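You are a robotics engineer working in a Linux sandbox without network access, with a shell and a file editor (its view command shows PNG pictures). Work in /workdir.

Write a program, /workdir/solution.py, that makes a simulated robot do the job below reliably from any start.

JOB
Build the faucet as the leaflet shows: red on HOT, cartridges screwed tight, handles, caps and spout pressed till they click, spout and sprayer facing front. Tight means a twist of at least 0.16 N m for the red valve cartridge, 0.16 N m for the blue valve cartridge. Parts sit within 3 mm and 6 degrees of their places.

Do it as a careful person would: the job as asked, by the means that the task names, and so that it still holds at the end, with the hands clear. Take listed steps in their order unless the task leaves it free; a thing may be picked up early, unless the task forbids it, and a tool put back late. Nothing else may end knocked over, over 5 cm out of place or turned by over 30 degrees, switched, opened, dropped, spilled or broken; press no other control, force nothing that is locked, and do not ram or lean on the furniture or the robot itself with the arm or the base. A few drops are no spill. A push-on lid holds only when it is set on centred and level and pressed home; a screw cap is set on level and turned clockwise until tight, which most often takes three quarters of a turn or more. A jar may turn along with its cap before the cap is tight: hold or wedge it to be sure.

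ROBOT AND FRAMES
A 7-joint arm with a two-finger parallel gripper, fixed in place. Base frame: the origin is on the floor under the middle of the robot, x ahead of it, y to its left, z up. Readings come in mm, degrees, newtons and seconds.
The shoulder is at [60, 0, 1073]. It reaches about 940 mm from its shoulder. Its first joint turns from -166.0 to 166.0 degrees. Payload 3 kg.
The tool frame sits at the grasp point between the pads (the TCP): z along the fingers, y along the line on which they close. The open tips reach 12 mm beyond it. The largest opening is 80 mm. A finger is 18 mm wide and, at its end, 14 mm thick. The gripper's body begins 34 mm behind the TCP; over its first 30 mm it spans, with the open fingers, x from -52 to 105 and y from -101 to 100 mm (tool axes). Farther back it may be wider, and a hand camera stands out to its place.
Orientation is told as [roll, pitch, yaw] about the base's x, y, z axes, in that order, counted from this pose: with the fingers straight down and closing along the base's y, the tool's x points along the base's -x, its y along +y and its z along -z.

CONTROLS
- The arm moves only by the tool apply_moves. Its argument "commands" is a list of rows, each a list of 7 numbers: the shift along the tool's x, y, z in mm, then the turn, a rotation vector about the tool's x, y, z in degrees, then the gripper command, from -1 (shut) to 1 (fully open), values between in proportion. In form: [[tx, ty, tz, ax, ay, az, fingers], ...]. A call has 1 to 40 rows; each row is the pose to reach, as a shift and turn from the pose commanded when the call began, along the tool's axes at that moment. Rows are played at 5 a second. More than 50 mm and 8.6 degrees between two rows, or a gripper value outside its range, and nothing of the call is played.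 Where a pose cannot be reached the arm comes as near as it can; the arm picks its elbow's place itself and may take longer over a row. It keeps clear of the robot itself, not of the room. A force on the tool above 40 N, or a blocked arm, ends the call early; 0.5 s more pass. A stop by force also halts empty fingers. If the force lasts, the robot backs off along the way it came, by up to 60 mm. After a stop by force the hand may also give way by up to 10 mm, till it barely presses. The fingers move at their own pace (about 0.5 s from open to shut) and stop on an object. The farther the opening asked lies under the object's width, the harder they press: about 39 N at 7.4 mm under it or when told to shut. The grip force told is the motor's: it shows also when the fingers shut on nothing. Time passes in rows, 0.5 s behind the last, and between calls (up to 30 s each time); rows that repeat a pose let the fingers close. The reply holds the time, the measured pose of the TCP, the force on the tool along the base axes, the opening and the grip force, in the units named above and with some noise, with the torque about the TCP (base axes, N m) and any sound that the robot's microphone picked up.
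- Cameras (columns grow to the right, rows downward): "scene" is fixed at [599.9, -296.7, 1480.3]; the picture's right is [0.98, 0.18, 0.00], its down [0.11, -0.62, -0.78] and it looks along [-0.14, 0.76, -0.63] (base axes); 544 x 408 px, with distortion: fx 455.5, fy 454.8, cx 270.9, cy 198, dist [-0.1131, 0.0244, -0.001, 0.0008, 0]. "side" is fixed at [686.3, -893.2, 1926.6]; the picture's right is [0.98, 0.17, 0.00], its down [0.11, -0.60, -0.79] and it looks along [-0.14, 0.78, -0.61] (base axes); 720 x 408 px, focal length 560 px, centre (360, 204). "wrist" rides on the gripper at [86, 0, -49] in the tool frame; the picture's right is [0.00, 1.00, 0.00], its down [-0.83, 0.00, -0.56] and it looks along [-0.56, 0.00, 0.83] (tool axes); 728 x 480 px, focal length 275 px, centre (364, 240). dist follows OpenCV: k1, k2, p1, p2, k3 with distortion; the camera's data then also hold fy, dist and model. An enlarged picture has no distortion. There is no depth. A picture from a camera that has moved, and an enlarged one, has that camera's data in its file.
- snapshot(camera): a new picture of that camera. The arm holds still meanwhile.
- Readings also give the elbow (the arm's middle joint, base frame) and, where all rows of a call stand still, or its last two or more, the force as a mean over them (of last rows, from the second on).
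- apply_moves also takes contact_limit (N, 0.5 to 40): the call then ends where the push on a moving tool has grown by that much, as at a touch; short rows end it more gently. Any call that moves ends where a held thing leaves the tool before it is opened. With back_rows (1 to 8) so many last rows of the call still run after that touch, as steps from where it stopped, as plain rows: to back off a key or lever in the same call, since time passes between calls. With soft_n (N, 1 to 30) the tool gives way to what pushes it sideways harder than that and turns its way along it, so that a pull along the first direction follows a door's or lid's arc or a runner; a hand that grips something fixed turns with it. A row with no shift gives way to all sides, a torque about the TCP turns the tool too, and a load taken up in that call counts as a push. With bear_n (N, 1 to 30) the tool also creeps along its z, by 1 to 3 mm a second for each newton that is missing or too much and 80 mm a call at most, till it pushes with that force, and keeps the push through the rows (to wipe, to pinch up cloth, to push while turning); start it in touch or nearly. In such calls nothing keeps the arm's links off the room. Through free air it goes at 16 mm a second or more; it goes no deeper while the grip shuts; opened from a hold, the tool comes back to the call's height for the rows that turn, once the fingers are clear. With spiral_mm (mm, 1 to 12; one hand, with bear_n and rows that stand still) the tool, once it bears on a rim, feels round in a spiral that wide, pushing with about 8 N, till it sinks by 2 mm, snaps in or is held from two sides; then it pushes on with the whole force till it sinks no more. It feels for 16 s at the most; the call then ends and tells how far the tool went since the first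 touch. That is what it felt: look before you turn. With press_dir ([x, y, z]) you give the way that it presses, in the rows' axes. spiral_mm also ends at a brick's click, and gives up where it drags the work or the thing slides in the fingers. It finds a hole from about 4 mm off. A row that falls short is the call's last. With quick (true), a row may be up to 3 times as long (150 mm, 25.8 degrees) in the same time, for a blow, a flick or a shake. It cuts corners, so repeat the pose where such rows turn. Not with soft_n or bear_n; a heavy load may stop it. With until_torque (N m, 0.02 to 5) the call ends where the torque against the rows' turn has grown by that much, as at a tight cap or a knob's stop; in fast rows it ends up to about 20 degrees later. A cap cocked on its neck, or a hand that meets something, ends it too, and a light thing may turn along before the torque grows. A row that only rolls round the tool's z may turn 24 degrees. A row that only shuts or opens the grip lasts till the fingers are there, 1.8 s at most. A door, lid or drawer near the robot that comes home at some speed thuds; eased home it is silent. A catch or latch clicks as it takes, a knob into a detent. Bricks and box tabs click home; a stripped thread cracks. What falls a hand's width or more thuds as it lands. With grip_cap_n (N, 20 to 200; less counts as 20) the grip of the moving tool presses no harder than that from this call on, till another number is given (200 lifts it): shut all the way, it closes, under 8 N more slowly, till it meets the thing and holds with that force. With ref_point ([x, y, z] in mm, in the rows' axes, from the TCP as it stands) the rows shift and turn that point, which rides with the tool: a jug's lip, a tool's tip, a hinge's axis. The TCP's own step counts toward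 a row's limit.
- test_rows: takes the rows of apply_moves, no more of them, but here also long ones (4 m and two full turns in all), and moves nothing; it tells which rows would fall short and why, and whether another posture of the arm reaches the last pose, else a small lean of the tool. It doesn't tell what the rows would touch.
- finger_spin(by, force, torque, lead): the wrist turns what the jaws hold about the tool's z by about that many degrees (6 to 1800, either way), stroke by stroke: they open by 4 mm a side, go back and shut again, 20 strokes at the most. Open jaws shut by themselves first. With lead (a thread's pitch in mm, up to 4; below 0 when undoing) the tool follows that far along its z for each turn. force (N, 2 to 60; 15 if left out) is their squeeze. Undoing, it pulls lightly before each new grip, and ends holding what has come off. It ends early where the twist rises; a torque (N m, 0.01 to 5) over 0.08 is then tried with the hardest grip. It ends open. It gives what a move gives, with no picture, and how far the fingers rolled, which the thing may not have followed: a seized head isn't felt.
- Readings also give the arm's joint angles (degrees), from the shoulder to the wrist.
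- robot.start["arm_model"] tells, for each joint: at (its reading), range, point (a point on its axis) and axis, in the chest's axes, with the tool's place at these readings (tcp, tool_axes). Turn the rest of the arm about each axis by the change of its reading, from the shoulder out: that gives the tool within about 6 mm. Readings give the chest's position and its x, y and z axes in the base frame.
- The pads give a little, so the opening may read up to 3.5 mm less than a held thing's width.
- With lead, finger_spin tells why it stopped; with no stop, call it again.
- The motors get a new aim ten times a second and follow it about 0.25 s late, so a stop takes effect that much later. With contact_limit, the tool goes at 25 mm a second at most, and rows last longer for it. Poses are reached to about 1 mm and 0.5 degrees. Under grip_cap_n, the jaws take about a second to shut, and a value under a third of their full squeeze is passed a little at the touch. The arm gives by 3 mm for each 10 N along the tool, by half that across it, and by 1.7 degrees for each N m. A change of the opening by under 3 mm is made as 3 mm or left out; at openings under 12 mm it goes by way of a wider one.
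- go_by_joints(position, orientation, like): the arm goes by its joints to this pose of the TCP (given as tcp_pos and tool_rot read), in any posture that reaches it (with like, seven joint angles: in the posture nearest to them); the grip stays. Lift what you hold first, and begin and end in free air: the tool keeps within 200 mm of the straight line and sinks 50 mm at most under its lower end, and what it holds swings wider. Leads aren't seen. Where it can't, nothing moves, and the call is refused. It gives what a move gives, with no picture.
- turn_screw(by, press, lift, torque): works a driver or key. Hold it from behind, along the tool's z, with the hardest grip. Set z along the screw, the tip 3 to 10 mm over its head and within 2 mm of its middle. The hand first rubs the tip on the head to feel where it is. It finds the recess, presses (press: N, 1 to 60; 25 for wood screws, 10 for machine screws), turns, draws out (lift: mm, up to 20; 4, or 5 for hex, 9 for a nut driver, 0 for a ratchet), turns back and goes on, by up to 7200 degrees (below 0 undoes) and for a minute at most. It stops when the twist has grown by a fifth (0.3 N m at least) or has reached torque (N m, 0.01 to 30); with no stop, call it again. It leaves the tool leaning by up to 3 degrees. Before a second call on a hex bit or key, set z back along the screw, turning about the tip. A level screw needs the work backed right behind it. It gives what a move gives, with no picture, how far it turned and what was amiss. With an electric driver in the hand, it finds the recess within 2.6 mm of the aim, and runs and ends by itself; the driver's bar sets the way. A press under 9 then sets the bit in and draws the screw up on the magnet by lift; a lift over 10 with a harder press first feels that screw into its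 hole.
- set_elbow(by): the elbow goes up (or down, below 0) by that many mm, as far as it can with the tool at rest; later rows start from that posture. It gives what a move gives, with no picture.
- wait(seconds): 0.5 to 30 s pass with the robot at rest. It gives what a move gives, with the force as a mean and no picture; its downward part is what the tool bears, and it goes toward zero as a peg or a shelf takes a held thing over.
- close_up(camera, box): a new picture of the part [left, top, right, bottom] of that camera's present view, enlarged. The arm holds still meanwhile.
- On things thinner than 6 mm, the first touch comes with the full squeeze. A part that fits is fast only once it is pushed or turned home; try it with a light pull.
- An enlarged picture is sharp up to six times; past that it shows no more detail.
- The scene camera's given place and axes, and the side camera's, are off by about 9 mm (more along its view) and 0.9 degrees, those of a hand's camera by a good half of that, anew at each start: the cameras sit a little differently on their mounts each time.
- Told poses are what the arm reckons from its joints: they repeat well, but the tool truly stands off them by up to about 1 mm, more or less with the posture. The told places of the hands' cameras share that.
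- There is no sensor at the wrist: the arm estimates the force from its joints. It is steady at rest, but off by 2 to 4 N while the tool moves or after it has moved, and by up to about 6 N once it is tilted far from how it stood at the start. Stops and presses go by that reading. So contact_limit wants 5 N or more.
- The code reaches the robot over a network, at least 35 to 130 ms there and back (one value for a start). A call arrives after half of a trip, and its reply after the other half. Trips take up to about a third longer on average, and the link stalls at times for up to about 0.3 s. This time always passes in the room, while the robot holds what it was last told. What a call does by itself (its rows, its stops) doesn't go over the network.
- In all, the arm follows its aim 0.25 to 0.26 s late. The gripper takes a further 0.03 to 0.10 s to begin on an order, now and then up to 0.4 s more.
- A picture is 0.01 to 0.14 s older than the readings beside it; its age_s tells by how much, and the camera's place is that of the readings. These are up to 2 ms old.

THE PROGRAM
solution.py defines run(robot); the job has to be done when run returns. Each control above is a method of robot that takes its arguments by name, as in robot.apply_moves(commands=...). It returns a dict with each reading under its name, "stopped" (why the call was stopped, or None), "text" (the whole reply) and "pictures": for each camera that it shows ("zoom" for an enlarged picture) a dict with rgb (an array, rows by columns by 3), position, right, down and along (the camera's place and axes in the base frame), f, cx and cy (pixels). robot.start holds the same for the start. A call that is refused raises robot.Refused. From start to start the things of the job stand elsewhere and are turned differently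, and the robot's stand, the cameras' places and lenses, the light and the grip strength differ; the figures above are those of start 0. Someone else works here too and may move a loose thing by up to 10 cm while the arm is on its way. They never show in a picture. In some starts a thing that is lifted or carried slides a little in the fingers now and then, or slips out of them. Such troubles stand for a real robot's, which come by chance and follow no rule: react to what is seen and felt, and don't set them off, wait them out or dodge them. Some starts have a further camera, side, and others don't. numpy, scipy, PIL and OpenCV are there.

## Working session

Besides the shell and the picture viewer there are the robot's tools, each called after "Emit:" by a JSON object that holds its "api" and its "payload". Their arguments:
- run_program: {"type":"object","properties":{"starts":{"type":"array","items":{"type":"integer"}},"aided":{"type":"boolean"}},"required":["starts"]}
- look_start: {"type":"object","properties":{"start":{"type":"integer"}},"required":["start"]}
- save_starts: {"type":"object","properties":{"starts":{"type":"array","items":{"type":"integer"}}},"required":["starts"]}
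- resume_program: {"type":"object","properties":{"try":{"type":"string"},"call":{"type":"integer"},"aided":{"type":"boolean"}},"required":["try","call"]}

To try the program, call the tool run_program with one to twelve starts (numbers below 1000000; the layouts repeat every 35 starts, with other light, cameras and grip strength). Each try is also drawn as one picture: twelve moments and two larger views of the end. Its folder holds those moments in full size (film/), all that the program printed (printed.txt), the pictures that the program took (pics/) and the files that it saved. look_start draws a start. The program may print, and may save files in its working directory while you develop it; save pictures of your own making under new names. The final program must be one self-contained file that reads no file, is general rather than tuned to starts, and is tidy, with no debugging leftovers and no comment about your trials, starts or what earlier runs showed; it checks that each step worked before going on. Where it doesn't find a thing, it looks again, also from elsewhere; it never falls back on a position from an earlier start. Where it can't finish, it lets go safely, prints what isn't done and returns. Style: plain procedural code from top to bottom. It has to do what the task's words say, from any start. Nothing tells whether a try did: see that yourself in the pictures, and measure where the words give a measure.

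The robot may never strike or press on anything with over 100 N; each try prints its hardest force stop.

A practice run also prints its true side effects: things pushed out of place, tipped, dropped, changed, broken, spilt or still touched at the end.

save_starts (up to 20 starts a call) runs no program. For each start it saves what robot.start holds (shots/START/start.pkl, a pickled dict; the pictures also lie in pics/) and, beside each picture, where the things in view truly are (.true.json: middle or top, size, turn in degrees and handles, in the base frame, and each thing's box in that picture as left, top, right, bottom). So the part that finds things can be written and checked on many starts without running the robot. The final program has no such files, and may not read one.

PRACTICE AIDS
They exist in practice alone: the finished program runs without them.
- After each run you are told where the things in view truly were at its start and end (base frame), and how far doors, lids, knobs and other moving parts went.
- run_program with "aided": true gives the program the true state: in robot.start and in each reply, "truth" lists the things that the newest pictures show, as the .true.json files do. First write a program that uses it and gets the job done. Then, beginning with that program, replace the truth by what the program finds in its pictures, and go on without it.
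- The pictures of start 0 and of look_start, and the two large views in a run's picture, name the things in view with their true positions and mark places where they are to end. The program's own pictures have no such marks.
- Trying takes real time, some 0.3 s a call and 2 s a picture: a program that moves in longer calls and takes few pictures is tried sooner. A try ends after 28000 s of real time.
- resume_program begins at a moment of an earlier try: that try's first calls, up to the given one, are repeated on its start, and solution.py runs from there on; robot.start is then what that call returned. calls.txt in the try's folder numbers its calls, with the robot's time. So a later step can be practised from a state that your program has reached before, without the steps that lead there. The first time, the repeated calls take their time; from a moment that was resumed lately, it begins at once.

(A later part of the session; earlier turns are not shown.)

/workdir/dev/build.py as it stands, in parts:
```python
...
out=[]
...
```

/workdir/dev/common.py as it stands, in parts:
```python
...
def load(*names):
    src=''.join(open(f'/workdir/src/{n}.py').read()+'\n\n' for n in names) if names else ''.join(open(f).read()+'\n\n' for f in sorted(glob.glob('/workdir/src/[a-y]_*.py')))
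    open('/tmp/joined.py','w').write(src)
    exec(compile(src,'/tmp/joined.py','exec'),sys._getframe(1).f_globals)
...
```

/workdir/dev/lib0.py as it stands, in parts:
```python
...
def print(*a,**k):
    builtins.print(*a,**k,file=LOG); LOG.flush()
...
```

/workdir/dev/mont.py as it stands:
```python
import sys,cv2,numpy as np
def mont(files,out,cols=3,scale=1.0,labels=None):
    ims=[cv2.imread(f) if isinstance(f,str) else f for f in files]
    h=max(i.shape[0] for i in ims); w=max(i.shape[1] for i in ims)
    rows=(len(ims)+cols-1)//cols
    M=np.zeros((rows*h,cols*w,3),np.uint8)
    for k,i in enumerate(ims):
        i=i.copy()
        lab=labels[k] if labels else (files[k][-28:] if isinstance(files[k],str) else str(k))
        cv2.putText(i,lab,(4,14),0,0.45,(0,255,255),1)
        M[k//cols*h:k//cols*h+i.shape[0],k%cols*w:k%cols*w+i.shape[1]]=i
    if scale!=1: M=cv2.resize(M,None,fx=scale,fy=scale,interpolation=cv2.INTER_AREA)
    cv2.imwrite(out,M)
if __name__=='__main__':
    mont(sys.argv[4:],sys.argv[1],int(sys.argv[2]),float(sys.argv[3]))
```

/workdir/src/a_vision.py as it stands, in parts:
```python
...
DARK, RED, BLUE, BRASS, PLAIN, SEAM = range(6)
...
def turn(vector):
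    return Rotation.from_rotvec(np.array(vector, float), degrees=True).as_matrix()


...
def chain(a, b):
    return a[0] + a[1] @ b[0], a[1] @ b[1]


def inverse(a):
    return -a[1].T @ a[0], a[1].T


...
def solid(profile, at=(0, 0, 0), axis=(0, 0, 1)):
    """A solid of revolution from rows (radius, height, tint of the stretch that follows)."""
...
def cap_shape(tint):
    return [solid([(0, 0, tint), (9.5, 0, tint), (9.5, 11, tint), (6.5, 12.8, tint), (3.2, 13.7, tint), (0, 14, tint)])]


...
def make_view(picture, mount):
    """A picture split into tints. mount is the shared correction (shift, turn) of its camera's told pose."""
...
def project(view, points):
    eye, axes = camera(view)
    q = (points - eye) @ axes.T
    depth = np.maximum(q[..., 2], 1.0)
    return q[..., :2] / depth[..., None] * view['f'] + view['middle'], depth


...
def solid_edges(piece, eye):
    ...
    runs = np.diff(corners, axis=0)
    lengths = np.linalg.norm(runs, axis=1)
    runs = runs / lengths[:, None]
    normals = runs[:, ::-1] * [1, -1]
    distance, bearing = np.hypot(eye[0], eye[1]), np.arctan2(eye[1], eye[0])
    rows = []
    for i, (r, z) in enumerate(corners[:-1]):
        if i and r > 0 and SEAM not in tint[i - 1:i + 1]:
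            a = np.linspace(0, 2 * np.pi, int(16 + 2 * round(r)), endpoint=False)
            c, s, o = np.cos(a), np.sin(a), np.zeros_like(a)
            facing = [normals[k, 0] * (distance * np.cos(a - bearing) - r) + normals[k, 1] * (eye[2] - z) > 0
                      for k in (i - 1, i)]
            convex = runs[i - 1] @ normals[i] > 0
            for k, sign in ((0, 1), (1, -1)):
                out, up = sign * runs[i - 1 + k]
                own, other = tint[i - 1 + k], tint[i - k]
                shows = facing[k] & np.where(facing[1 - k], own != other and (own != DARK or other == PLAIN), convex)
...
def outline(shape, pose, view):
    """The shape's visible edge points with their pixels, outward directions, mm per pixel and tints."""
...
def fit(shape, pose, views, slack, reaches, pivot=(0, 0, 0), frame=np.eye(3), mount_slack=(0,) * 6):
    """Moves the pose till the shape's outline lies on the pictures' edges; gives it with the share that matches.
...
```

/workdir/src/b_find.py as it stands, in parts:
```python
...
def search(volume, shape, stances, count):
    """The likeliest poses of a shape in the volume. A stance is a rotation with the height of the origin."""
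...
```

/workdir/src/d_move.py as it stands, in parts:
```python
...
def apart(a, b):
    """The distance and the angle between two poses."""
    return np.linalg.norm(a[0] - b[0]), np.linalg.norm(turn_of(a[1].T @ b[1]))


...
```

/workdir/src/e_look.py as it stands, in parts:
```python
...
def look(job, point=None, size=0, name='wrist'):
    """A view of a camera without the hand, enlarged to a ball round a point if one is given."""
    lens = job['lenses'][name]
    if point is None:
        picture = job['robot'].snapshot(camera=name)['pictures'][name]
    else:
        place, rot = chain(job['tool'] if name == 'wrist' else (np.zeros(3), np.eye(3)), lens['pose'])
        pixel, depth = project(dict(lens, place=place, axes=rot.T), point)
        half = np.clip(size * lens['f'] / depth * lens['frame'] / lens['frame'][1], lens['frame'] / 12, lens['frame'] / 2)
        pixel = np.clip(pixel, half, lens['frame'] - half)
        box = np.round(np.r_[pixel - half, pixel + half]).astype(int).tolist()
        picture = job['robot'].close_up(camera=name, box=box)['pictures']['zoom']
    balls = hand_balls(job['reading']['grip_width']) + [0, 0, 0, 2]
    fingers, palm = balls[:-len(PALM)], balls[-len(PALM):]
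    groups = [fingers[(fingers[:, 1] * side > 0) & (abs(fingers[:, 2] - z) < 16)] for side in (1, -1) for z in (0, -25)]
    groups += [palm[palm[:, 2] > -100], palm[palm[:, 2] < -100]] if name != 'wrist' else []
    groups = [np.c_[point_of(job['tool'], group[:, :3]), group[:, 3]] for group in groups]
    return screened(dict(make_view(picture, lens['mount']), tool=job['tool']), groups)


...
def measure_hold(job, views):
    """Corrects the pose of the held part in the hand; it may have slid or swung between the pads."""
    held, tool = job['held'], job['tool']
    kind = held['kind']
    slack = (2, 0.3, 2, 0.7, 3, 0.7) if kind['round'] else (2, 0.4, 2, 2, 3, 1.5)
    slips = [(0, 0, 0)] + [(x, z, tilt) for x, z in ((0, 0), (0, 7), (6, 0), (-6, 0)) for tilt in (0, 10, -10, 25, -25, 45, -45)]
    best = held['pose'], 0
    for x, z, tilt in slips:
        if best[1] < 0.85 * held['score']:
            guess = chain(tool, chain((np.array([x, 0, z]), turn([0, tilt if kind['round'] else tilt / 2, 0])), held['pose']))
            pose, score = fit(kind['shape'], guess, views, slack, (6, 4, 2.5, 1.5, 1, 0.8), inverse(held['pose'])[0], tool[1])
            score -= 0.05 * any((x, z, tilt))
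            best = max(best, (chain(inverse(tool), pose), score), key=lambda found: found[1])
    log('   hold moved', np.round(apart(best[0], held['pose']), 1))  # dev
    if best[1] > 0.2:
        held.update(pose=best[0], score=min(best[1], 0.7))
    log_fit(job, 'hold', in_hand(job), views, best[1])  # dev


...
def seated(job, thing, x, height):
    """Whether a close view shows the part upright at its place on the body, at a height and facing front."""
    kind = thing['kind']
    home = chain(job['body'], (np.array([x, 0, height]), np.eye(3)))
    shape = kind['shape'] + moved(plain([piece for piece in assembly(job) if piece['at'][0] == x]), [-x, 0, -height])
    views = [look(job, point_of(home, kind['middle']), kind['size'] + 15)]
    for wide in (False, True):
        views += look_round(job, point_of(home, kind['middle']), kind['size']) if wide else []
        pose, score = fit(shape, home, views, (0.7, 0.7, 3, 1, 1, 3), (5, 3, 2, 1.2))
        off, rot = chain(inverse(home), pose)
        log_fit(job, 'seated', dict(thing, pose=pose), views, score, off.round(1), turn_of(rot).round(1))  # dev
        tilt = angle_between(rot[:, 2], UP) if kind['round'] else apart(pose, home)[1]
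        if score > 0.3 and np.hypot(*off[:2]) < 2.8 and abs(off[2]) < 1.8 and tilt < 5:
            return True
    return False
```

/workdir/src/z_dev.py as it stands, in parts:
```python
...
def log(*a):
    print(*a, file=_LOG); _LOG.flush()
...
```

```bash
cd /workdir && cat src/b_find.py; cat dev/common.py dev/v.py dev/build.py; ls runs; ls runs/016_start0 | grep -v "^v[0-9]"
```

```text
# ---------------------------------------------------------------- finding things in a set of views

CELL, LAYER = 4, 8


def marks(view, spread):
    """How surely each pixel or one near it is dark, red, blue or brass, and whether it is clear of the hand."""
    tints = cv2.GaussianBlur(view['tints'], (0, 0), 0.7)
    darkness = tints[..., DARK]
    ground = cv2.morphologyEx(cv2.medianBlur(darkness, 5), cv2.MORPH_OPEN, np.ones((61, 61), np.uint8))
    excess = tints - np.median(tints[darkness < np.percentile(darkness, 40)], 0)
    excess[..., DARK] = darkness - ground
    excess[..., RED] -= 0.7 * np.maximum(excess[..., BRASS], 0)
    sure = np.clip((excess - [0.35, 0.15, 0.2, 0.3]) / [0.4, 0.25, 0.25, 0.25], 0, 1)
    sure = cv2.dilate(sure.astype(np.float32), np.ones((spread, spread), np.uint8))
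    return sure * view['clear'][..., None], view['clear'].astype(np.float32)


def grid(frame, half_x, half_y, z):
    x, y = np.meshgrid(np.arange(-half_x, half_x, CELL), np.arange(-half_y, half_y, CELL), indexing='ij')
    return point_of(frame, np.dstack([x, y, z + 0 * x]))


def mosaic(views, images, points):
    """The mean over the views of what their (image, weight) pairs show at a grid of points."""
    total = count = 0
    for view, (image, weight) in zip(views, images):
        at = (project(view, points)[0] - 0.5).astype(np.float32)
        total = total + cv2.remap(image, at, None, cv2.INTER_LINEAR)
        count = count + cv2.remap(weight, at, None, cv2.INTER_LINEAR)[..., None]
    return total, count


def carve(views, frame, half_x, half_y, heights, spread=1):
    """A volume that tells for each cell how well the views agree on each tint there."""
    images = [marks(view, spread) for view in views]
    points = np.array([grid(frame, half_x, half_y, z) for z in heights])
    layers = [mosaic(views, images, layer) for layer in points]
    cells = np.array([(total / np.maximum(count, 2)) ** 2 for total, count in layers])
    return dict(cells=cells, points=points, frame=frame, bottom=heights[0])


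def search(volume, shape, stances, count):
    """The likeliest poses of a shape in the volume. A stance is a rotation with the height of the origin."""
    rows = skin(shape, 3, 4, 25)
    rows = rows[rows[:, 3] < PLAIN]
    tints = rows[:, 3].astype(int)
    shares = (1 / np.bincount(tints)[tints] / len(set(tints))).astype(np.float32)
    centre = rows[:, :3].mean(0) * [1, 1, 0] + [0, 0, (rows[:, 2].min() + rows[:, 2].max()) / 2]
    pad = int(np.linalg.norm(rows[:, :3] - centre, axis=1).max() / CELL) + 2
    cells = {tint: np.pad(volume['cells'][..., tint], ((0, 0), (pad, pad), (pad, pad))) for tint in set(tints)}
    layers, width, depth = volume['cells'].shape[:3]
    peaks = []
    for rot, height in stances:
        offsets = np.round(((rows[:, :3] - centre) @ rot.T)[:, :2] / CELL).astype(int) + pad
        levels = np.clip(np.round((rows[:, :3] @ rot[2] + height - volume['bottom']) / LAYER), 0, layers - 1).astype(int)
        score = sum(share * cells[tint][level, i:i + width, j:j + depth]
                    for share, tint, level, (i, j) in zip(shares, tints, levels, offsets))
        score = cv2.GaussianBlur(score, (0, 0), 0.8)
        for _ in range(count):
            i, j = np.unravel_index(score.argmax(), score.shape)
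            turned = volume['frame'][1] @ rot
            place = volume['points'][0, i, j] + UP * (height - volume['bottom']) - (turned @ centre) * [1, 1, 0]
            peaks.append((score[i, j], (place, turned), place + turned @ centre))
            score[max(0, i - 8):i + 9, max(0, j - 8):j + 9] = 0
    chosen = []
    for score, pose, middle in sorted(peaks, key=lambda peak: -peak[0]):
        alike = [angle_between(pose[1][:, 1], other[1][:, 1]) + angle_between(pose[1][:, 2], other[1][:, 2]) < 30
                 for other, near in chosen if np.linalg.norm(middle - near) < 25]
        if score > 0.1 and not any(alike) and len(alike) < 4 and len(chosen) < count:
            chosen.append((pose, middle))
    return [pose for pose, _ in chosen]


def find_body(views, frame, shape):
    """The pose of the faucet body, with what is built on it so far, or None."""
    volume = carve(views, frame, 520, 320, np.arange(-24, 132, LAYER), 7)
    deck = [solid([(0, 26, DARK), (28, 26, DARK), (28, 38, DARK), (0, 38, DARK)], (x, 0, 0)) for x in (-85, 15)]
    stances = [(yawed(yaw), height) for yaw in range(0, 360, 4) for height in (-24, -12, 0, 12, 24)]
    guesses = search(volume, [piece for piece in shape if piece['at'][1] == 0] + deck, stances, 6)
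    fits = [fit(shape, pose, views, (8, 8, 8, 0, 0, 3), (14, 10, 7, 5, 4), (0, 0, 40)) for pose in guesses]
    pose, score = max(fits, key=lambda found: found[1], default=(None, 0))
    return pose if score > 0.16 else None


def find_board(views, body):
    """The pose of the kit board's top: its grey rectangle on the warmer table, y away from the robot."""
    images = [((view['tints'] - np.median(view['tints'], (0, 1))) * view['clear'][..., None], view['clear'])
              for view in views]
    images = [(image.astype(np.float32), weight.astype(np.float32)) for image, weight in images]
    best = (-1, None)
    for yaw in np.arange(-40, 40, 1.5):
        frame = (body[0], yawed(bearing_of(body[0]) - 90 + yaw))
        points = grid(frame, 600, 340, -4)
        total, count = mosaic(views, images, points)
        grey = total[..., BLUE] / np.maximum(count[..., 0], 0.1)
        score = 0
        for axis, half, length in ((0, 420, 330), (1, 165, 840)):
            rise = np.clip(np.roll(grey, -2, axis) - np.roll(grey, 2, axis), -0.04, 0.04)
            rise = cv2.blur(rise, (length // CELL, 1) if axis == 0 else (1, length // CELL)) * length
            score = score + np.roll(rise, half // CELL, axis) - np.roll(rise, -(half // CELL), axis)
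        score[np.linalg.norm(points - body[0], axis=2) > 170] = -1
        if score.max() > best[0]:
            best = score.max(), (points[np.unravel_index(score.argmax(), score.shape)] + 4 * UP, frame[1])
    return best[1]


def stances_of(kind, upright):
    """The ways in which a kind of part may stand, or else lie."""
    yaws = range(0, 360, 30 if kind['round'] else 6)
    if upright:
        rots = [np.eye(3)] if kind['round'] else [yawed(yaw) for yaw in yaws]
    elif kind['round']:
        rots = [yawed(yaw) @ turn([0, 90, 0]) for yaw in yaws] + [turn([180, 0, 0])]
    else:
        rots = [yawed(yaw) @ turn([0, side, 0]) for yaw in yaws for side in (90, -90)]
    return [(rot, -(kind['skin'] @ rot[2]).min()) for rot in rots]


def nearest_views(views, point, count):
    seen = [view for view in views if in_sight(view, project(view, point[None])[0])[0]]
    return sorted(seen, key=lambda view: project(view, point)[1] / view['f'])[:count]


def refit(kind, pose, views, reaches):
    """Fits a loose part that may lean any way."""
    slack = (8, 8, 5, 12, 12, 12) if kind['round'] else (8, 8, 3, 3, 3, 10)
    return fit(kind['shape'], pose, views, slack, reaches, kind['middle'])


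def middle_of(thing):
    return point_of(thing['pose'], thing['kind']['middle'])


def likely_poses(kind, volume, views, count, levels):
    """Fitted poses of a kind with their scores; the search ends once so many clear ones are found."""
    found, clear = [], []
    for upright in (True, False):
        if len(clear) < count:
            stances = [(rot, height + level) for rot, height in stances_of(kind, upright) for level in levels]
            for guess in search(volume, kind['shape'], stances, (4 if upright else 10) + 2 * len(levels)):
                middle = point_of(guess, kind['middle'])
                if len(clear) < count and all(np.linalg.norm(middle - other) > 22 for other in clear):
                    pose, score = refit(kind, guess, nearest_views(views, middle, 4), (12, 9, 6, 4, 3, 2.5))
                    score += 0.1 * (pose[1][2, 2] > 0.98)
                    if score > 0.35:
                        found.append((pose, score))
                    if score > 0.8:
                        clear.append(point_of(pose, kind['middle']))
    return found


def find_parts(views, board, wanted, known, levels):
    """Things (kind and pose) for as many of the wanted kinds as the views show, apart from the known blocks.

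    levels are the heights over the board on which the things may rest.
    """
    volume = carve(views, board, 540, 228, np.arange(-12, 228, LAYER))
    things, missing = [], [kind['name'] for kind in wanted]
    blank(volume, known)
    for rank in range(5):
        found = [dict(kind=kind, pose=pose, score=score, rise=50)
                 for kind in {kind['name']: kind for kind in wanted if kind['rank'] == rank}.values()
                 for pose, score in likely_poses(kind, volume, views, missing.count(kind['name']), levels)]
        for thing in sorted(found, key=lambda each: -each['score']):
            apart = all(np.linalg.norm(middle_of(thing) - middle_of(other)) > 22 for other in things)
            if apart and thing['kind']['name'] in missing:
                things.append(thing)
                missing.remove(thing['kind']['name'])
                blank(volume, blocks_of(thing['kind']['shape'], thing['pose']))
    return things


def blank(volume, blocks):
    """Takes what the blocks explain out of the volume."""
    lit = volume['cells'].max(3) > 0.02
    lit[lit] = gaps(volume['points'][lit], blocks) < 7
    volume['cells'][lit] = 0
import sys,pickle,glob,time,numpy as np,cv2
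sys.path.insert(0,'/workdir/dev')
from mont import mont
def load(*names):
    src=''.join(open(f'/workdir/src/{n}.py').read()+'\n\n' for n in names) if names else ''.join(open(f).read()+'\n\n' for f in sorted(glob.glob('/workdir/src/[a-y]_*.py')))
    open('/tmp/joined.py','w').write(src)
    exec(compile(src,'/tmp/joined.py','exec'),sys._getframe(1).f_globals)
SURV={int(f.split('start')[1].split('/')[0]):f for f in sorted(glob.glob('/workdir/runs/*/survey.pkl'))}
def surv(s): return pickle.load(open(SURV[s],'rb'))
def draw(G,shape,pose,view,img):
    pts,px,nr,mm,t=G['outline'](shape,pose,view)
    for u,c in zip(px,t): cv2.circle(img,tuple(np.round((u-0.5)*8).astype(int)),7,[(0,255,0),(255,255,0),(0,255,255),(255,0,255)][c],-1,cv2.LINE_AA,3)
    return img
import sys,glob,cv2,numpy as np
d=glob.glob('/workdir/runs/%s'%sys.argv[1])[0]; ims=[]
ns=[n for a in sys.argv[2:] for n in (range(int(a.split('-')[0]),int(a.split('-')[1])+1) if '-' in a else [int(a)])]
for n in ns:
    f=glob.glob(d+'/v%03d_*'%n)[0]; im=cv2.imread(f)
    for i in range(0,im.shape[1],486):
        t=im[:,i:i+486].copy(); cv2.putText(t,f.split('/')[-1][:-4],(5,20),0,.7,(0,255,255),2); ims.append(t)
c=3 if len(ims)<=9 else 4
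ims+=[ims[0]*0]*(-len(ims)%c)
m=np.vstack([np.hstack(ims[i:i+c]) for i in range(0,len(ims),c)])
cv2.imwrite('/tmp/m.png',m if c==3 else cv2.resize(m,None,fx=.8,fy=.8,interpolation=cv2.INTER_AREA))
import glob,sys
final='--final' in sys.argv
out=[]
for f in sorted(glob.glob('/workdir/src/[a-%s]_*.py'%('y' if final else 'z'))):
    L=open(f).read().rstrip('\n').split('\n')
    out.append('\n'.join(l for l in L if not (final and l.endswith('# dev'))))
s='\n\n\n'.join(out)+'\n'
for a in sys.argv[1:]:
    if a!='--final': s+='\n'+a+'\n'
open('/workdir/solution.py','w').write(s); compile(s,'solution.py','exec'); print(len(s.split('\n')),'lines')
003_start0
004_start0
005_start0
006_start0
007_start0
008_start0
009_start0
010_start0
011_start0
012_start0
013_start0
014_start0
014_start10
014_start6
014_start7
015_start12
015_start13
015_start19
015_start2
015_start20
015_start22
015_start26
015_start3
015_start32
015_start34
015_start7
015_start8
016_start0
calls.txt
film
film.png
log.txt
pics
printed.txt
solution.py
```

```bash
cd /workdir && ls runs/016_start0/pics | head -5; ls runs/016_start0/pics | wc -l; cat runs/016_start0/pics/302_zoom.json; grep -n "=====" runs/016_start0/log.txt; grep -v "^      \." runs/016_start0/log.txt | sed -n '/===== red cap/,/===== blue cap/p'
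```

```text
000_scene.json
000_scene.png
000_side.json
000_side.png
000_wrist.json
224
{"position": [453.5, 489.6, 873.5], "right": [0.4175, -0.9087, -0.0059], "down": [-0.7487, -0.3478, 0.5643], "along": [-0.5148, -0.2312, -0.8256], "f": 1029.6, "cx": 364.0, "cy": 247.5, "age_s": 0.017}38:===== red cartridge -135 57.7
90:===== blue cartridge 65 214.8
143:===== valve cover -135 366.4
181:===== valve cover 65 414.1
219:===== red handle -135 461.4
264:===== blue handle 65 516.5
306:===== red cap -135 569.8
347:===== blue cap 65 620.3
508:===== spout collar -35 813.3
546:===== spout -35 859.4
590:===== sprayer 140 915.4
===== red cap -135 569.8
   v045_inspect.jpg red cap score 0.97 foot [383.4 455.9 753.4] tilt 0.0
   PLAN red cap cost 48 grip [ 0.   0.  16.5] lean 0 final
   v046_confirm.jpg red cap score 1.00 foot [383.3 455.8 753.5] tilt 0.1
   v047_confirm.jpg red cap score 0.88 foot [383.1 455.5 753.6] tilt 0.4
   hold moved [1.3 1.5]
   v048_hold.jpg red cap score 0.87 foot [383.  456.  805.2] tilt 1.4
   placing cost 18 lean 1
   site moved [0.18 0.63 0.  ] 0.4
   hold moved [0.4 0.5]
   v050_hold.jpg red cap score 0.69 foot [455.8 570.4 874.1] tilt 0.4
   aim 1.6 0.4 19
   sunk to 0.7 of 5.5
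   v051_seated.jpg red cap score 0.89 foot [455.5 570.9 857.5] tilt 0.1 [ 0.  -0.5  1.1] [ 0.1 -0.   0. ]
===== blue cap 65 620.3
```

```bash
cd /workdir && python3 - <<'E'
import json,glob
f=sorted(glob.glob('shots/0/pics/*scene*.true.json')+glob.glob('shots/0/*scene*.true.json'))
print(f)
d=json.load(open(f[0]))
for t in (d if isinstance(d,list) else d.get('things',d)): print(t)
E
```

```text
['shots/0/pics/000_scene.true.json']
{'name': 'faucet body', 'centre': [549.0, 473.0, 792.0], 'size': [350.0, 110.0, 80.0], 'yaw': -46.0, 'tilt': 0, 'foot_top_z': [752.0, 832.0], 'box': [247, 185, 375, 293]}
{'name': 'valve cover', 'centre': [240.0, 472.0, 764.0], 'size': [44.0, 42.0, 36.0], 'yaw': 133.0, 'tilt': 20, 'foot_top_z': [740.0, 788.0], 'box': [169, 207, 191, 230]}
{'name': 'valve cover', 'centre': [477.0, 382.0, 770.0], 'size': [44.0, 42.0, 36.0], 'yaw': -149.0, 'tilt': 0, 'foot_top_z': [752.0, 788.0], 'box': [258, 243, 279, 268]}
{'name': 'spout collar', 'centre': [243.0, 610.0, 761.0], 'size': [44.0, 44.0, 18.0], 'yaw': 36.0, 'tilt': 0, 'foot_top_z': [752.0, 770.0], 'box': [188, 178, 206, 193]}
{'name': 'side sprayer', 'centre': [822.0, 264.0, 808.0], 'size': [30.0, 46.0, 113.0], 'yaw': -46.0, 'tilt': 0, 'foot_top_z': [752.0, 865.0], 'box': [429, 283, 454, 322]}
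{'name': 'red valve cartridge', 'centre': [412.0, 674.0, 778.0], 'size': [28.0, 28.0, 53.0], 'yaw': -46.0, 'tilt': 0, 'foot_top_z': [752.0, 805.0], 'box': [259, 164, 269, 179]}
{'name': 'red ringed handle', 'centre': [303.0, 549.0, 771.0], 'size': [44.0, 44.0, 39.0], 'yaw': -46.0, 'tilt': 0, 'foot_top_z': [752.0, 791.0], 'box': [203, 190, 221, 208]}
{'name': 'red index cap', 'centre': [383.0, 455.0, 759.0], 'size': [19.0, 19.0, 14.0], 'yaw': 20.0, 'tilt': 0, 'foot_top_z': [752.0, 766.0], 'box': [230, 226, 239, 235]}
{'name': 'blue valve cartridge', 'centre': [744.0, 327.0, 778.0], 'size': [28.0, 28.0, 53.0], 'yaw': -46.0, 'tilt': 0, 'foot_top_z': [752.0, 805.0], 'box': [385, 276, 399, 296]}
{'name': 'blue ringed handle', 'centre': [614.0, 224.0, 771.0], 'size': [44.0, 44.0, 39.0], 'yaw': -46.0, 'tilt': 0, 'foot_top_z': [752.0, 791.0], 'box': [313, 309, 337, 333]}
{'name': 'blue index cap', 'centre': [554.0, 258.0, 759.0], 'size': [19.0, 19.0, 14.0], 'yaw': -126.0, 'tilt': 0, 'foot_top_z': [752.0, 766.0], 'box': [290, 302, 300, 313]}
{'name': 'gooseneck spout', 'centre': [320.0, 739.0, 860.0], 'size': [30.0, 144.0, 220.0], 'yaw': -46.0, 'tilt': 3, 'foot_top_z': [747.0, 973.0], 'box': [210, 93, 259, 150]}
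{'name': 'gray kit board', 'centre': [520.0, 445.0, 763.0], 'size': [840.0, 330.0, 46.0], 'yaw': -46.0, 'tilt': 0, 'foot_top_z': [740.0, 786.0], 'box': [155, 145, 487, 416]}
```

```bash
cd /workdir && ls runs/016_start0/pics | grep png | tr '\n' ' ' ; cat > dev/ov.py <<'E'
import sys,json
sys.path.insert(0,'/workdir/dev')
from common import *
load()
from PIL import Image
def pic(run,n):
    f=glob.glob(f'/workdir/runs/{run}/pics/{n:03d}_*.png')[0]
    d=json.load(open(f[:-4]+'.json')); d['rgb']=np.array(Image.open(f).convert('RGB')); return d
def overlay(view,shape,pose,centre,size,out=560,gain=1.3,dots=True):
    px,dep=project(view,np.array(centre,float)); h=size*view['f']/dep; k=out/(2*h)
    M=np.array([[k,0,-(px[0]-0.5-h)*k],[0,k,-(px[1]-0.5-h)*k]])
    im=cv2.warpAffine(np.clip(view['rgb']*gain,0,255).astype(np.uint8),M,(out,out),flags=cv2.INTER_CUBIC)
    if dots:
        pts,p,nr,mm,t=outline(shape,pose,view)
        for u in p: cv2.circle(im,tuple(np.round((M@np.r_[u-0.5,1])*8).astype(int)),12,(0,255,0),-1,cv2.LINE_AA,3)
    return im
def save(ims,c=3):
    ims=ims+[ims[0]*0]*(-len(ims)%c)
    cv2.imwrite('/tmp/m.png',np.vstack([np.hstack(ims[i:i+c]) for i in range(0,len(ims),c)])[...,::-1])
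E
rm -f /tmp/m.png; python3 - <<'E'
import sys; sys.path.insert(0,'/workdir/dev')
from ov import *
mount=np.array([1.73,1.2,-4.97,-0.29,0.32,0.19])
ims=[]
for n,foot in [(291,(383.4,455.7,752)),(293,(383.4,455.7,752)),(298,(383.4,455.7,752)),(302,(383.4,455.7,752)),(334,(554,259,752)),(336,(554,259,752))]:
    try: v=make_view(pic('016_start0',n),mount)
    except IndexError: print('no',n); continue
    ims.append(overlay(v,cap_shape(RED),(np.array(foot,float),np.eye(3)),np.array(foot)+[0,0,7],16,out=480))
save(ims)
E
```

```text
000_scene.png 000_side.png 000_wrist.png 003_wrist.png 006_wrist.png 008_wrist.png 014_zoom.png 019_zoom.png 024_zoom.png 029_zoom.png 034_zoom.png 038_wrist.png 040_wrist.png 043_wrist.png 044_zoom.png 048_zoom.png 050_zoom.png 055_zoom.png 066_zoom.png 070_zoom.png 072_zoom.png 082_zoom.png 101_zoom.png 104_zoom.png 107_zoom.png 110_zoom.png 121_zoom.png 124_zoom.png 126_zoom.png 135_zoom.png 153_zoom.png 156_zoom.png 159_zoom.png 162_zoom.png 172_zoom.png 176_zoom.png 178_zoom.png 186_zoom.png 190_zoom.png 192_zoom.png 195_zoom.png 205_zoom.png 209_zoom.png 211_zoom.png 219_zoom.png 223_zoom.png 225_zoom.png 228_zoom.png 238_zoom.png 242_zoom.png 244_zoom.png 258_zoom.png 262_zoom.png 264_zoom.png 267_zoom.png 277_zoom.png 281_zoom.png 283_zoom.png 295_zoom.png 298_zoom.png 302_zoom.png 305_zoom.png 315_zoom.png 318_zoom.png 320_zoom.png 331_zoom.png 334_zoom.png 336_zoom.png 339_zoom.png 350_zoom.png 353_zoom.png 355_zoom.png 357_zoom.png 364_zoom.png 388_zoom.png 390_zoom.png 394_zoom.png 404_zoom.png 408_zoom.png 410_zoom.png 430_zoom.png 432_zoom.png 435_zoom.png 445_zoom.png 449_zoom.png 451_zoom.png 453_zoom.png 463_zoom.png 466_zoom.png 468_zoom.png 471_zoom.png 482_zoom.png 485_zoom.png 487_zoom.png 495_zoom.png 498_zoom.png 500_zoom.png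 504_zoom.png 514_zoom.png 517_zoom.png 519_zoom.png 520_wrist.png 521_zoom.png 533_zoom.png 536_zoom.png 539_zoom.png 542_zoom.png 552_zoom.png 555_zoom.png 557_zoom.png 566_zoom.png 576_zoom.png no 291
no 293
```

View /tmp/m.png

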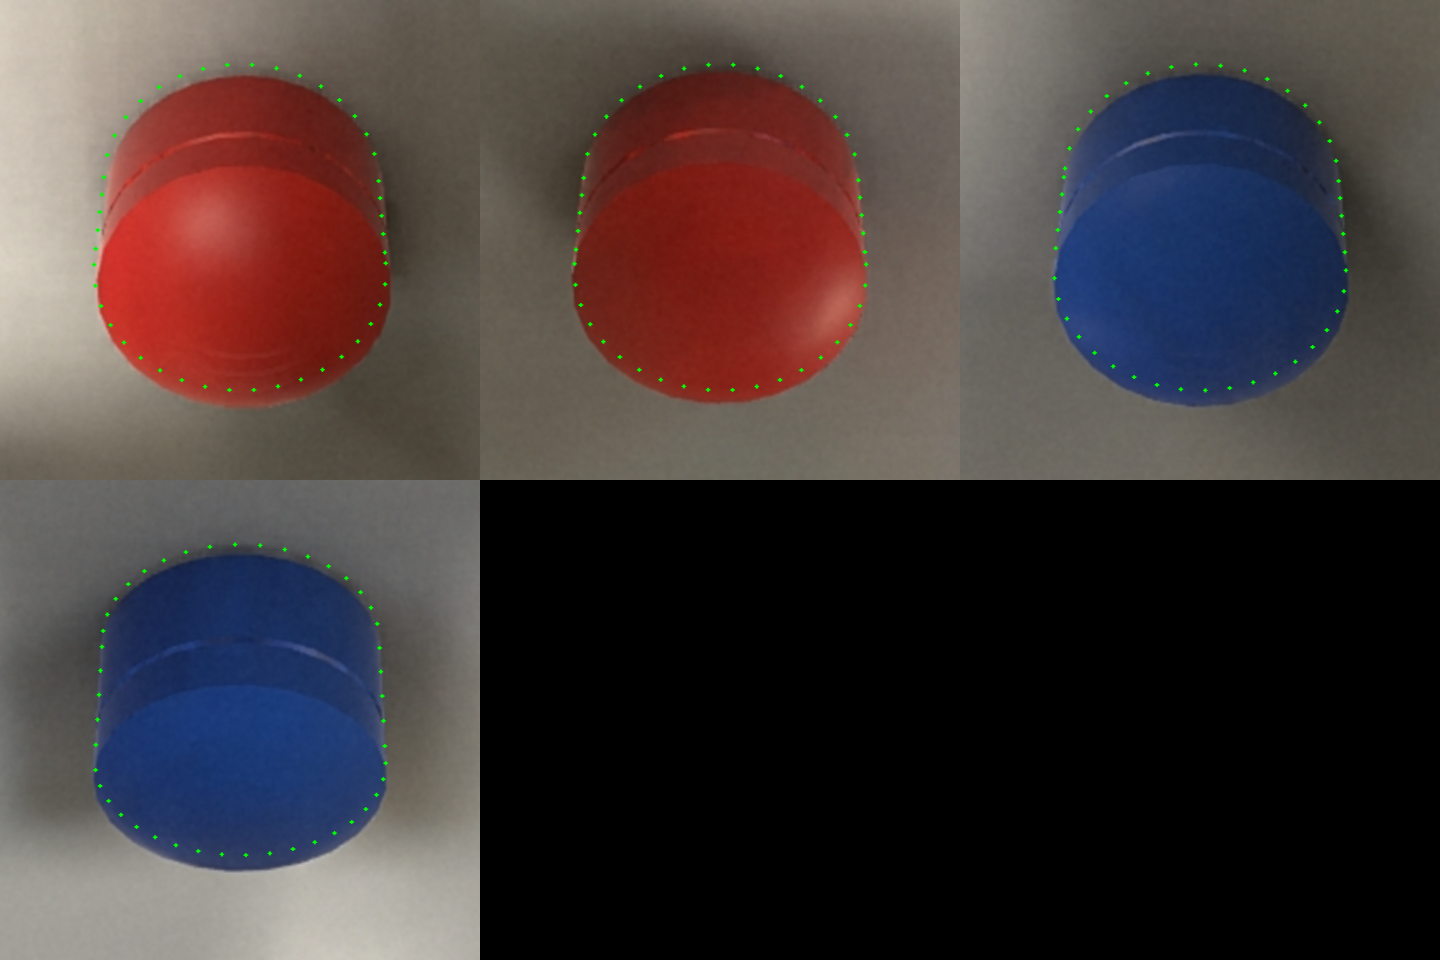

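```bash
cd /workdir && df -h . | tail -1 && python3 - <<'E'
import re
def sub(f,a,b):
    s=open(f).read(); assert s.count(a)==1,(f,a,s.count(a)); open(f,'w').write(s.replace(a,b))
sub('src/a_vision.py',"    return [solid([(0, 0, tint), (9.5, 0, tint), (9.5, 11, tint), (6.5, 12.8, tint), (3.2, 13.7, tint), (0, 14, tint)])]",
"    return [solid([(0, 0, tint), (9.5, 0, tint), (9.5, 11.1, tint), (8.8, 12.1, tint), (7.2, 12.9, tint),\n                   (4.2, 13.7, tint), (0, 14, tint)])]")
sub('src/a_vision.py',"int(16 + 2 * round(r))","int(28 + 1.5 * round(r))")
sub('src/e_look.py',"+ [0, 0, 0, 2]\n","+ [0, 0, 0, 0.7 if name == 'wrist' else 3]\n")
sub('src/e_look.py',"""    best = held['pose'], 0
    for x, z, tilt in slips:
        if best[1] < 0.85 * held['score']:
            guess = chain(tool, chain((np.array([x, 0, z]), turn([0, tilt if kind['round'] else tilt / 2, 0])), held['pose']))
            pose, score = fit(kind['shape'], guess, views, slack, (6, 4, 2.5, 1.5, 1, 0.8), inverse(held['pose'])[0], tool[1])
            score -= 0.05 * any((x, z, tilt))
""","""    best = held['pose'], 0
    for x, z, tilt in slips:
        if best[1] < 0.8 * held['score']:
            guess = chain(tool, chain((np.array([x, 0, z]), turn([0, tilt if kind['round'] else tilt / 2, 0])), held['pose']))
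            reaches = (6, 4, 2.5, 1.5, 1, 0.8) if kind['size'] > 20 else (3, 2, 1.5, 1, 0.8)
            pose, score = fit(kind['shape'], guess, views, slack, reaches, inverse(held['pose'])[0], tool[1])
            score -= 0.1 * any((x, z, tilt)) + 0.1 * apart(chain(inverse(tool), pose), held['pose'])[1] / kind['size']
""")
sub('src/e_look.py',"abs(off[2]) < 1.8","abs(off[2]) < 2.6")
E
cat runs/016_start0/printed.txt | head; tail -3 runs/016_start0/calls.txt | cut -c1-300
cat > dev/s.py <<'E'
import sys,glob,re,os
# compact summary of runs
for a in sys.argv[1:]:
  for d in sorted(glob.glob('/workdir/runs/%s_start*'%a.zfill(3) if a.isdigit() else '/workdir/runs/'+a),key=lambda d:int(d.split('start')[1])):
    if not os.path.exists(d+'/log.txt'): print(d,'no log'); continue
    L=open(d+'/log.txt').read().split('\n'); out=[]; step='init'; t=0; ev=[]
    def flush():
        if ev: out.append('  [%s] '%step+' | '.join(ev))
    for i,l in enumerate(L):
        s=l.strip()
        if s.startswith('====='): flush(); ev=[]; w=s.split(); step=' '.join(w[1:-1])+' L%d'%(i+1)
        elif s.startswith('.'):
            m=re.search(r' t ([\d.]+) ',s); t=m.group(1) if m else t
            for k in ('thud','crack','out of reach','blocked'):
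                if k in s: ev.append(k.upper())
        elif s.startswith('TROUBLE'): ev.append('!! '+s[8:])
        elif s.startswith('PLAN'):
            m=re.search(r'cost (\S+) .* lean (\d+) (\w+)',s)
            if float(m.group(1))>110 or m.group(3)!='final' or int(m.group(2))>25: ev.append('plan %s c%s lean%s %s'%(s.split(' cost')[0][5:],*m.groups()))
        elif s.startswith('hold moved'):
            a_,b_=map(float,re.findall(r'[\d.]+',s))
            if a_>3.5 or b_>4: ev.append('hold %.1f/%.1f'%(a_,b_))
        elif s.startswith('v') and ' score ' in s:
            sc=float(re.search(r'score (\S+)',s).group(1)); tl=float(re.search(r'tilt (\S+)',s).group(1))
            if sc<0.42 or ('inspect' in s and tl>6): ev.append('%s %.2f t%.0f'%(s.split('.')[0],sc,tl))
        elif s.startswith('sunk'):
            if float(s.split()[2])>2.5: ev.append(s[:4]+s[7:].replace(' of ','/'))
        elif s.startswith('borne') and float(s.split()[2])>2.5: ev.append(s)
        elif s.startswith('body ') and 'stays' not in s and not step=='init': ev.append('SURVEY')
        elif s.startswith('body stays') and float(s.split()[2])<0.3: ev.append(s)
        elif s.startswith('calibrate') and float(re.search(r'\] ([\d.]+)',s).group(1))<0.5: ev.append(s)
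        elif s.startswith('scene') and float(s.split()[1])<0.4: ev.append(s[:10])
        elif s.startswith(('Traceback','File')) or 'Error' in s: ev.append(s[:110])
    flush()
    print(os.path.basename(d),'t',t,L[-2] if len(L)>1 else '',open(d+'/printed.txt').read().strip()[:200]); print('\n'.join(o[:900] for o in out)) if out else None
E
python3 dev/s.py 16; python3 dev/build.py
```

```text
/dev/vda        252G  2.4G   79G   3% /
530 973.5 s apply_moves
531 973.7 s close_up
532 978.0 s apply_moves
016_start0 t 978.0 END cpu 50 
  [valve cover 65 L181] v024_inspect 0.73 t20
  [red handle -135 L219] sunk 12.6/15.6
  [blue cap 65 L347] hold 3.9/23.6 | v057_hold 0.41 t23 | sunk 5.6/5.5 | sunk 5.2/5.5 | !! the blue cap is not home | hold 14.4/46.0 | !! the blue cap is not home | hold 1.2/9.7
  [sprayer 140 L590] sunk 22.2/25.7 | borne to 3.3 | sunk 21.0/25.7
1564 lines
```

Emit:
{"api": "run_program", "payload": {"starts": [1,2,3,4,5,6]}}

```text
start 1: the program ran to its end; ended at 2162 s after 1106 calls; force stops 0; side effects: none; picture: runs/017_start1/film.png
truly, at the start (base frame, mm): faucet body middle [453.0, -356.0, 792.0], turned -137.0 degrees; valve cover middle [356.0, -201.0, 770.0], turned 132.0 degrees; valve cover middle [109.0, -451.0, 770.0], turned 11.0 degrees; spout collar middle [648.0, -314.0, 761.0], turned -156.0 degrees; side sprayer middle [240.0, -626.0, 808.0], turned -137.0 degrees; red valve cartridge middle [631.0, -222.0, 767.0], turned -166.0 degrees; red ringed handle middle [532.0, -111.0, 771.0], turned -137.0 degrees; red index cap middle [455.0, -183.0, 759.0], turned -137.0 degrees; blue valve cartridge middle [305.0, -549.0, 778.0], turned -137.0 degrees; blue ringed handle middle [203.0, -418.0,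 771.0], turned -137.0 degrees; blue index cap middle [274.0, -370.0, 759.0], turned -13.0 degrees; gooseneck spout middle [722.0, -130.0, 860.0], turned -137.0 degrees; gray kit board middle [426.0, -327.0, 763.0], turned -137.0 degrees; faucet leaflet middle [586.0, -639.0, 873.0], turned -130.0 degrees
truly, at the end (base frame, mm): faucet body middle [454.0, -356.0, 792.0], turned -137.0 degrees; valve cover middle [357.0, -202.0, 770.0], turned 132.0 degrees; valve cover middle [110.0, -451.0, 770.0], turned 11.0 degrees; spout collar middle [649.0, -315.0, 761.0], turned -156.0 degrees; side sprayer middle [241.0, -626.0, 808.0], turned -137.0 degrees; red valve cartridge middle [626.0, -45.0, 766.0], turned 90.0 degrees; red ringed handle middle [533.0, -111.0, 771.0], turned -137.0 degrees; red index cap middle [456.0, -183.0, 759.0], turned -137.0 degrees; blue valve cartridge middle [306.0, -549.0, 778.0], turned -137.0 degrees; blue ringed handle middle [204.0, -419.0, 771.0], turned -137.0 degrees; blue index cap middle [275.0, -370.0, 759.0], turned -13.0 degrees; gooseneck spout middle [419.0, -315.0, 914.0], turned -106.0 degrees; gray kit board middle [427.0, -327.0, 763.0], turned -137.0 degrees
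Stopped: the spout would not go down. Not done: red cartridge, blue cartridge, valve cover, valve cover, red handle, blue handle, red cap, blue cap, spout collar, spout, sprayer

start 2: the program ran to its end; ended at 818 s after 441 calls; force stops 0; side effects: none; picture: runs/017_start2/film.png
truly, at the start (base frame, mm): faucet body middle [394.0, 472.0, 792.0], turned -46.0 degrees; valve cover middle [299.0, 769.0, 765.0], turned 6.0 degrees; valve cover middle [490.0, 513.0, 770.0], turned 155.0 degrees; spout collar middle [414.0, 622.0, 761.0], turned -9.0 degrees; side sprayer middle [669.0, 265.0, 808.0], turned -46.0 degrees; red valve cartridge middle [255.0, 671.0, 778.0], turned -46.0 degrees; red ringed handle middle [148.0, 545.0, 771.0], turned -46.0 degrees; red index cap middle [199.0, 496.0, 759.0], turned -41.0 degrees; blue valve cartridge middle [591.0, 328.0, 778.0], turned -46.0 degrees; blue ringed handle middle [462.0, 223.0, 771.0], turned -46.0 degrees; blue index cap middle [389.0, 298.0, 759.0], turned -46.0 degrees; gooseneck spout middle [163.0, 736.0, 860.0], turned -46.0 degrees
truly, at the end (base frame, mm): faucet body middle [394.0, 471.0, 792.0], turned -46.0 degrees; valve cover middle [440.0, 424.0, 806.0], turned 68.0 degrees; valve cover middle [300.0, 568.0, 806.0], turned -170.0 degrees; spout collar middle [369.0, 496.0, 797.0], turned 27.0 degrees; side sprayer middle [486.0, 366.0, 830.0], turned -45.0 degrees; red valve cartridge middle [299.0, 568.0, 815.0], turned -80.0 degrees; red ringed handle middle [299.0, 568.0, 844.0], turned -61.0 degrees; red index cap middle [299.0, 568.0, 863.0], turned -46.0 degrees; blue valve cartridge middle [439.0, 425.0, 815.0], turned 66.0 degrees; blue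 ringed handle middle [439.0, 425.0, 844.0], turned -26.0 degrees; blue index cap middle [439.0, 425.0, 863.0], turned -40.0 degrees; gooseneck spout middle [329.0, 456.0, 916.0], turned -46.0 degrees; gray kit board middle [366.0, 444.0, 763.0], turned -46.0 degrees

start 3: the program ran to its end; ended at 885 s after 464 calls; force stops 0; side effects: none; picture: runs/017_start3/film.png
truly, at the start (base frame, mm): faucet body middle [446.0, 626.0, 792.0], turned -44.0 degrees; valve cover middle [58.0, 728.0, 770.0], turned -67.0 degrees; valve cover middle [461.0, 231.0, 770.0], turned -83.0 degrees; spout collar middle [106.0, 537.0, 759.0], turned 84.0 degrees; side sprayer middle [689.0, 361.0, 808.0], turned -42.0 degrees; red valve cartridge middle [252.0, 743.0, 778.0], turned -42.0 degrees; red ringed handle middle [152.0, 611.0, 771.0], turned -42.0 degrees; red index cap middle [177.0, 565.0, 759.0], turned -63.0 degrees; blue valve cartridge middle [607.0, 419.0, 778.0], turned -42.0 degrees; blue ringed handle middle [484.0, 307.0, 771.0], turned -42.0 degrees; blue index cap middle [407.0, 378.0, 759.0], turned -42.0 degrees; gooseneck spout middle [157.0, 802.0, 860.0], turned -43.0 degrees
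truly, at the end (base frame, mm): faucet body middle [446.0, 626.0, 792.0], turned -44.0 degrees; valve cover middle [350.0, 720.0, 806.0], turned -58.0 degrees; valve cover middle [493.0, 582.0, 806.0], turned -56.0 degrees; spout collar middle [421.0, 650.0, 797.0], turned -36.0 degrees; side sprayer middle [543.0, 524.0, 830.0], turned -44.0 degrees; red valve cartridge middle [349.0, 720.0, 815.0], turned -91.0 degrees; red ringed handle middle [349.0, 720.0, 844.0], turned -57.0 degrees; red index cap middle [349.0, 720.0, 863.0], turned -2.0 degrees; blue valve cartridge middle [493.0, 581.0, 815.0], turned -86.0 degrees; blue ringed handle middle [493.0, 581.0, 844.0], turned -27.0 degrees; blue index cap middle [493.0, 581.0, 863.0], turned -38.0 degrees; gooseneck spout middle [382.0, 610.0, 916.0], turned -44.0 degrees; gray kit board middle [376.0, 522.0, 763.0], turned -42.0 degrees

start 4: the program ran to its end; ended at 838 s after 430 calls; force stops 0; side effects: none; picture: runs/017_start4/film.png
truly, at the start (base frame, mm): faucet body middle [670.0, 60.0, 792.0], turned -90.0 degrees; valve cover middle [553.0, 388.0, 770.0], turned -176.0 degrees; valve cover middle [770.0, -46.0, 770.0], turned 65.0 degrees; spout collar middle [530.0, 22.0, 761.0], turned 93.0 degrees; side sprayer middle [721.0, -280.0, 808.0], turned -90.0 degrees; red valve cartridge middle [711.0, 300.0, 778.0], turned -90.0 degrees; red ringed handle middle [543.0, 305.0, 771.0], turned 81.0 degrees; red index cap middle [531.0, 199.0, 759.0], turned 65.0 degrees; blue valve cartridge middle [709.0, -180.0, 778.0], turned -90.0 degrees; blue ringed handle middle [545.0, -164.0, 771.0], turned -90.0 degrees; blue index cap middle [545.0, -59.0, 759.0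], turned -90.0 degrees; gooseneck spout middle [691.0, 411.0, 860.0], turned -91.0 degrees; gray kit board middle [630.0, 61.0, 763.0], turned -90.0 degrees
truly, at the end (base frame, mm): faucet body middle [670.0, 60.0, 792.0], turned -90.0 degrees; valve cover middle [671.0, 195.0, 806.0], turned -148.0 degrees; valve cover middle [669.0, -4.0, 806.0], turned 55.0 degrees; spout collar middle [669.0, 95.0, 797.0], turned 139.0 degrees; side sprayer middle [662.0, -80.0, 830.0], turned -89.0 degrees; red valve cartridge middle [670.0, 195.0, 815.0], turned -141.0 degrees; red ringed handle middle [670.0, 195.0, 844.0], turned 66.0 degrees; red index cap middle [670.0, 195.0, 863.0], turned 60.0 degrees; blue valve cartridge middle [670.0, -5.0, 815.0], turned -45.0 degrees; blue ringed handle middle [670.0, -5.0, 844.0], turned -70.0 degrees; blue index cap middle [670.0, -5.0, 863.0], turned -84.0 degrees; gooseneck spout middle [613.0, 96.0, 916.0], turned -90.0 degrees; gray kit board middle [630.0, 61.0, 763.0], turned -90.0 degrees

start 5: the program ran to its end; ended at 471 s after 172 calls; force stops 11, the hardest at 44 N; side effects: none; picture: runs/017_start5/film.png
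truly, at the start (base frame, mm): faucet body middle [575.0, 48.0, 792.0], turned -90.0 degrees; valve cover middle [597.0, 462.0, 770.0], turned -161.0 degrees; valve cover middle [413.0, -264.0, 770.0], turned 132.0 degrees; spout collar middle [382.0, 248.0, 761.0], turned -60.0 degrees; side sprayer middle [629.0, -292.0, 808.0], turned -90.0 degrees; red valve cartridge middle [614.0, 288.0, 778.0], turned -90.0 degrees; red ringed handle middle [449.0, 272.0, 771.0], turned -90.0 degrees; red index cap middle [448.0, 198.0, 759.0], turned 106.0 degrees; blue valve cartridge middle [616.0, -192.0, 778.0], turned -90.0 degrees; blue ringed handle middle [451.0, -178.0, 771.0], turned -90.0 degrees; blue index cap middle [451.0, -73.0, 759.0], turned -90.0 degrees; gooseneck spout middle [592.0, 398.0, 860.0], turned -90.0 degrees; gray kit board middle [535.0, 48.0, 763.0], turned -90.0 degrees
truly, at the end (base frame, mm): faucet body middle [574.0, 48.0, 792.0], turned -90.0 degrees; valve cover middle [597.0, 462.0, 770.0], turned -161.0 degrees; valve cover middle [413.0, -264.0, 770.0], turned 132.0 degrees; spout collar middle [382.0, 248.0, 761.0], turned -60.0 degrees; side sprayer middle [629.0, -292.0, 808.0], turned -90.0 degrees; red valve cartridge middle [573.0, 183.0, 815.0], turned -146.0 degrees; red ringed handle middle [449.0, 272.0, 771.0], turned -90.0 degrees; red index cap middle [448.0, 198.0, 759.0], turned 106.0 degrees; blue valve cartridge middle [574.0, -17.0, 815.0], turned -46.0 degrees; blue ringed handle middle [451.0, -178.0, 771.0], turned -90.0 degrees; blue index cap middle [451.0, -73.0, 759.0], turned -90.0 degrees; gooseneck spout middle [590.0, 394.0, 866.0], turned -86.0 degrees
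Stopped: the hand was stopped: stopped in row 7: the force on the tool passed its limit at 41 N (the readings are from after the stop); the commanded pose is now the measured one. Not done: valve cover, valve cover, red handle, blue handle, red cap, blue cap, spout collar, spout, sprayer

start 6: the program ran to its end; ended at 1362 s after 722 calls; force stops 0; side effects: none; picture: runs/017_start6/film.png
truly, at the start (base frame, mm): faucet body middle [531.0, 484.0, 792.0], turned -45.0 degrees; valve cover middle [297.0, 843.0, 770.0], turned 98.0 degrees; valve cover middle [477.0, 280.0, 770.0], turned -157.0 degrees; spout collar middle [247.0, 463.0, 757.0], turned 84.0 degrees; side sprayer middle [808.0, 281.0, 808.0], turned -45.0 degrees; red valve cartridge middle [387.0, 659.0, 767.0], turned -112.0 degrees; red ringed handle middle [283.0, 555.0, 771.0], turned -45.0 degrees; red index cap middle [321.0, 522.0, 759.0], turned 142.0 degrees; blue valve cartridge middle [729.0, 343.0, 778.0], turned -45.0 degrees; blue ringed handle middle [607.0, 251.0, 771.0], turned 160.0 degrees; blue index cap middle [527.0, 311.0, 759.0], turned -45.0 degrees; gooseneck spout middle [296.0, 745.0, 860.0], turned -45.0 degrees
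truly, at the end (base frame, mm): faucet body middle [531.0, 485.0, 792.0], turned -45.0 degrees; valve cover middle [436.0, 581.0, 806.0], turned 137.0 degrees; valve cover middle [578.0, 439.0, 806.0], turned -167.0 degrees; spout collar middle [507.0, 509.0, 797.0], turned -73.0 degrees; side sprayer middle [625.0, 381.0, 830.0], turned -45.0 degrees; red valve cartridge middle [435.0, 580.0, 815.0], turned 121.0 degrees; red ringed handle middle [435.0, 580.0, 844.0], turned -85.0 degrees; red index cap middle [435.0, 580.0, 863.0], turned 137.0 degrees; blue valve cartridge middle [577.0, 439.0, 815.0], turned -1.0 degrees; blue ringed handle middle [577.0, 439.0, 844.0], turned 175.0 degrees; blue index cap middle [577.0, 439.0, 863.0], turned -40.0 degrees; gooseneck spout middle [466.0, 470.0, 916.0], turned -45.0 degrees; gray kit board middle [503.0, 456.0, 763.0], turned -45.0 degrees
```

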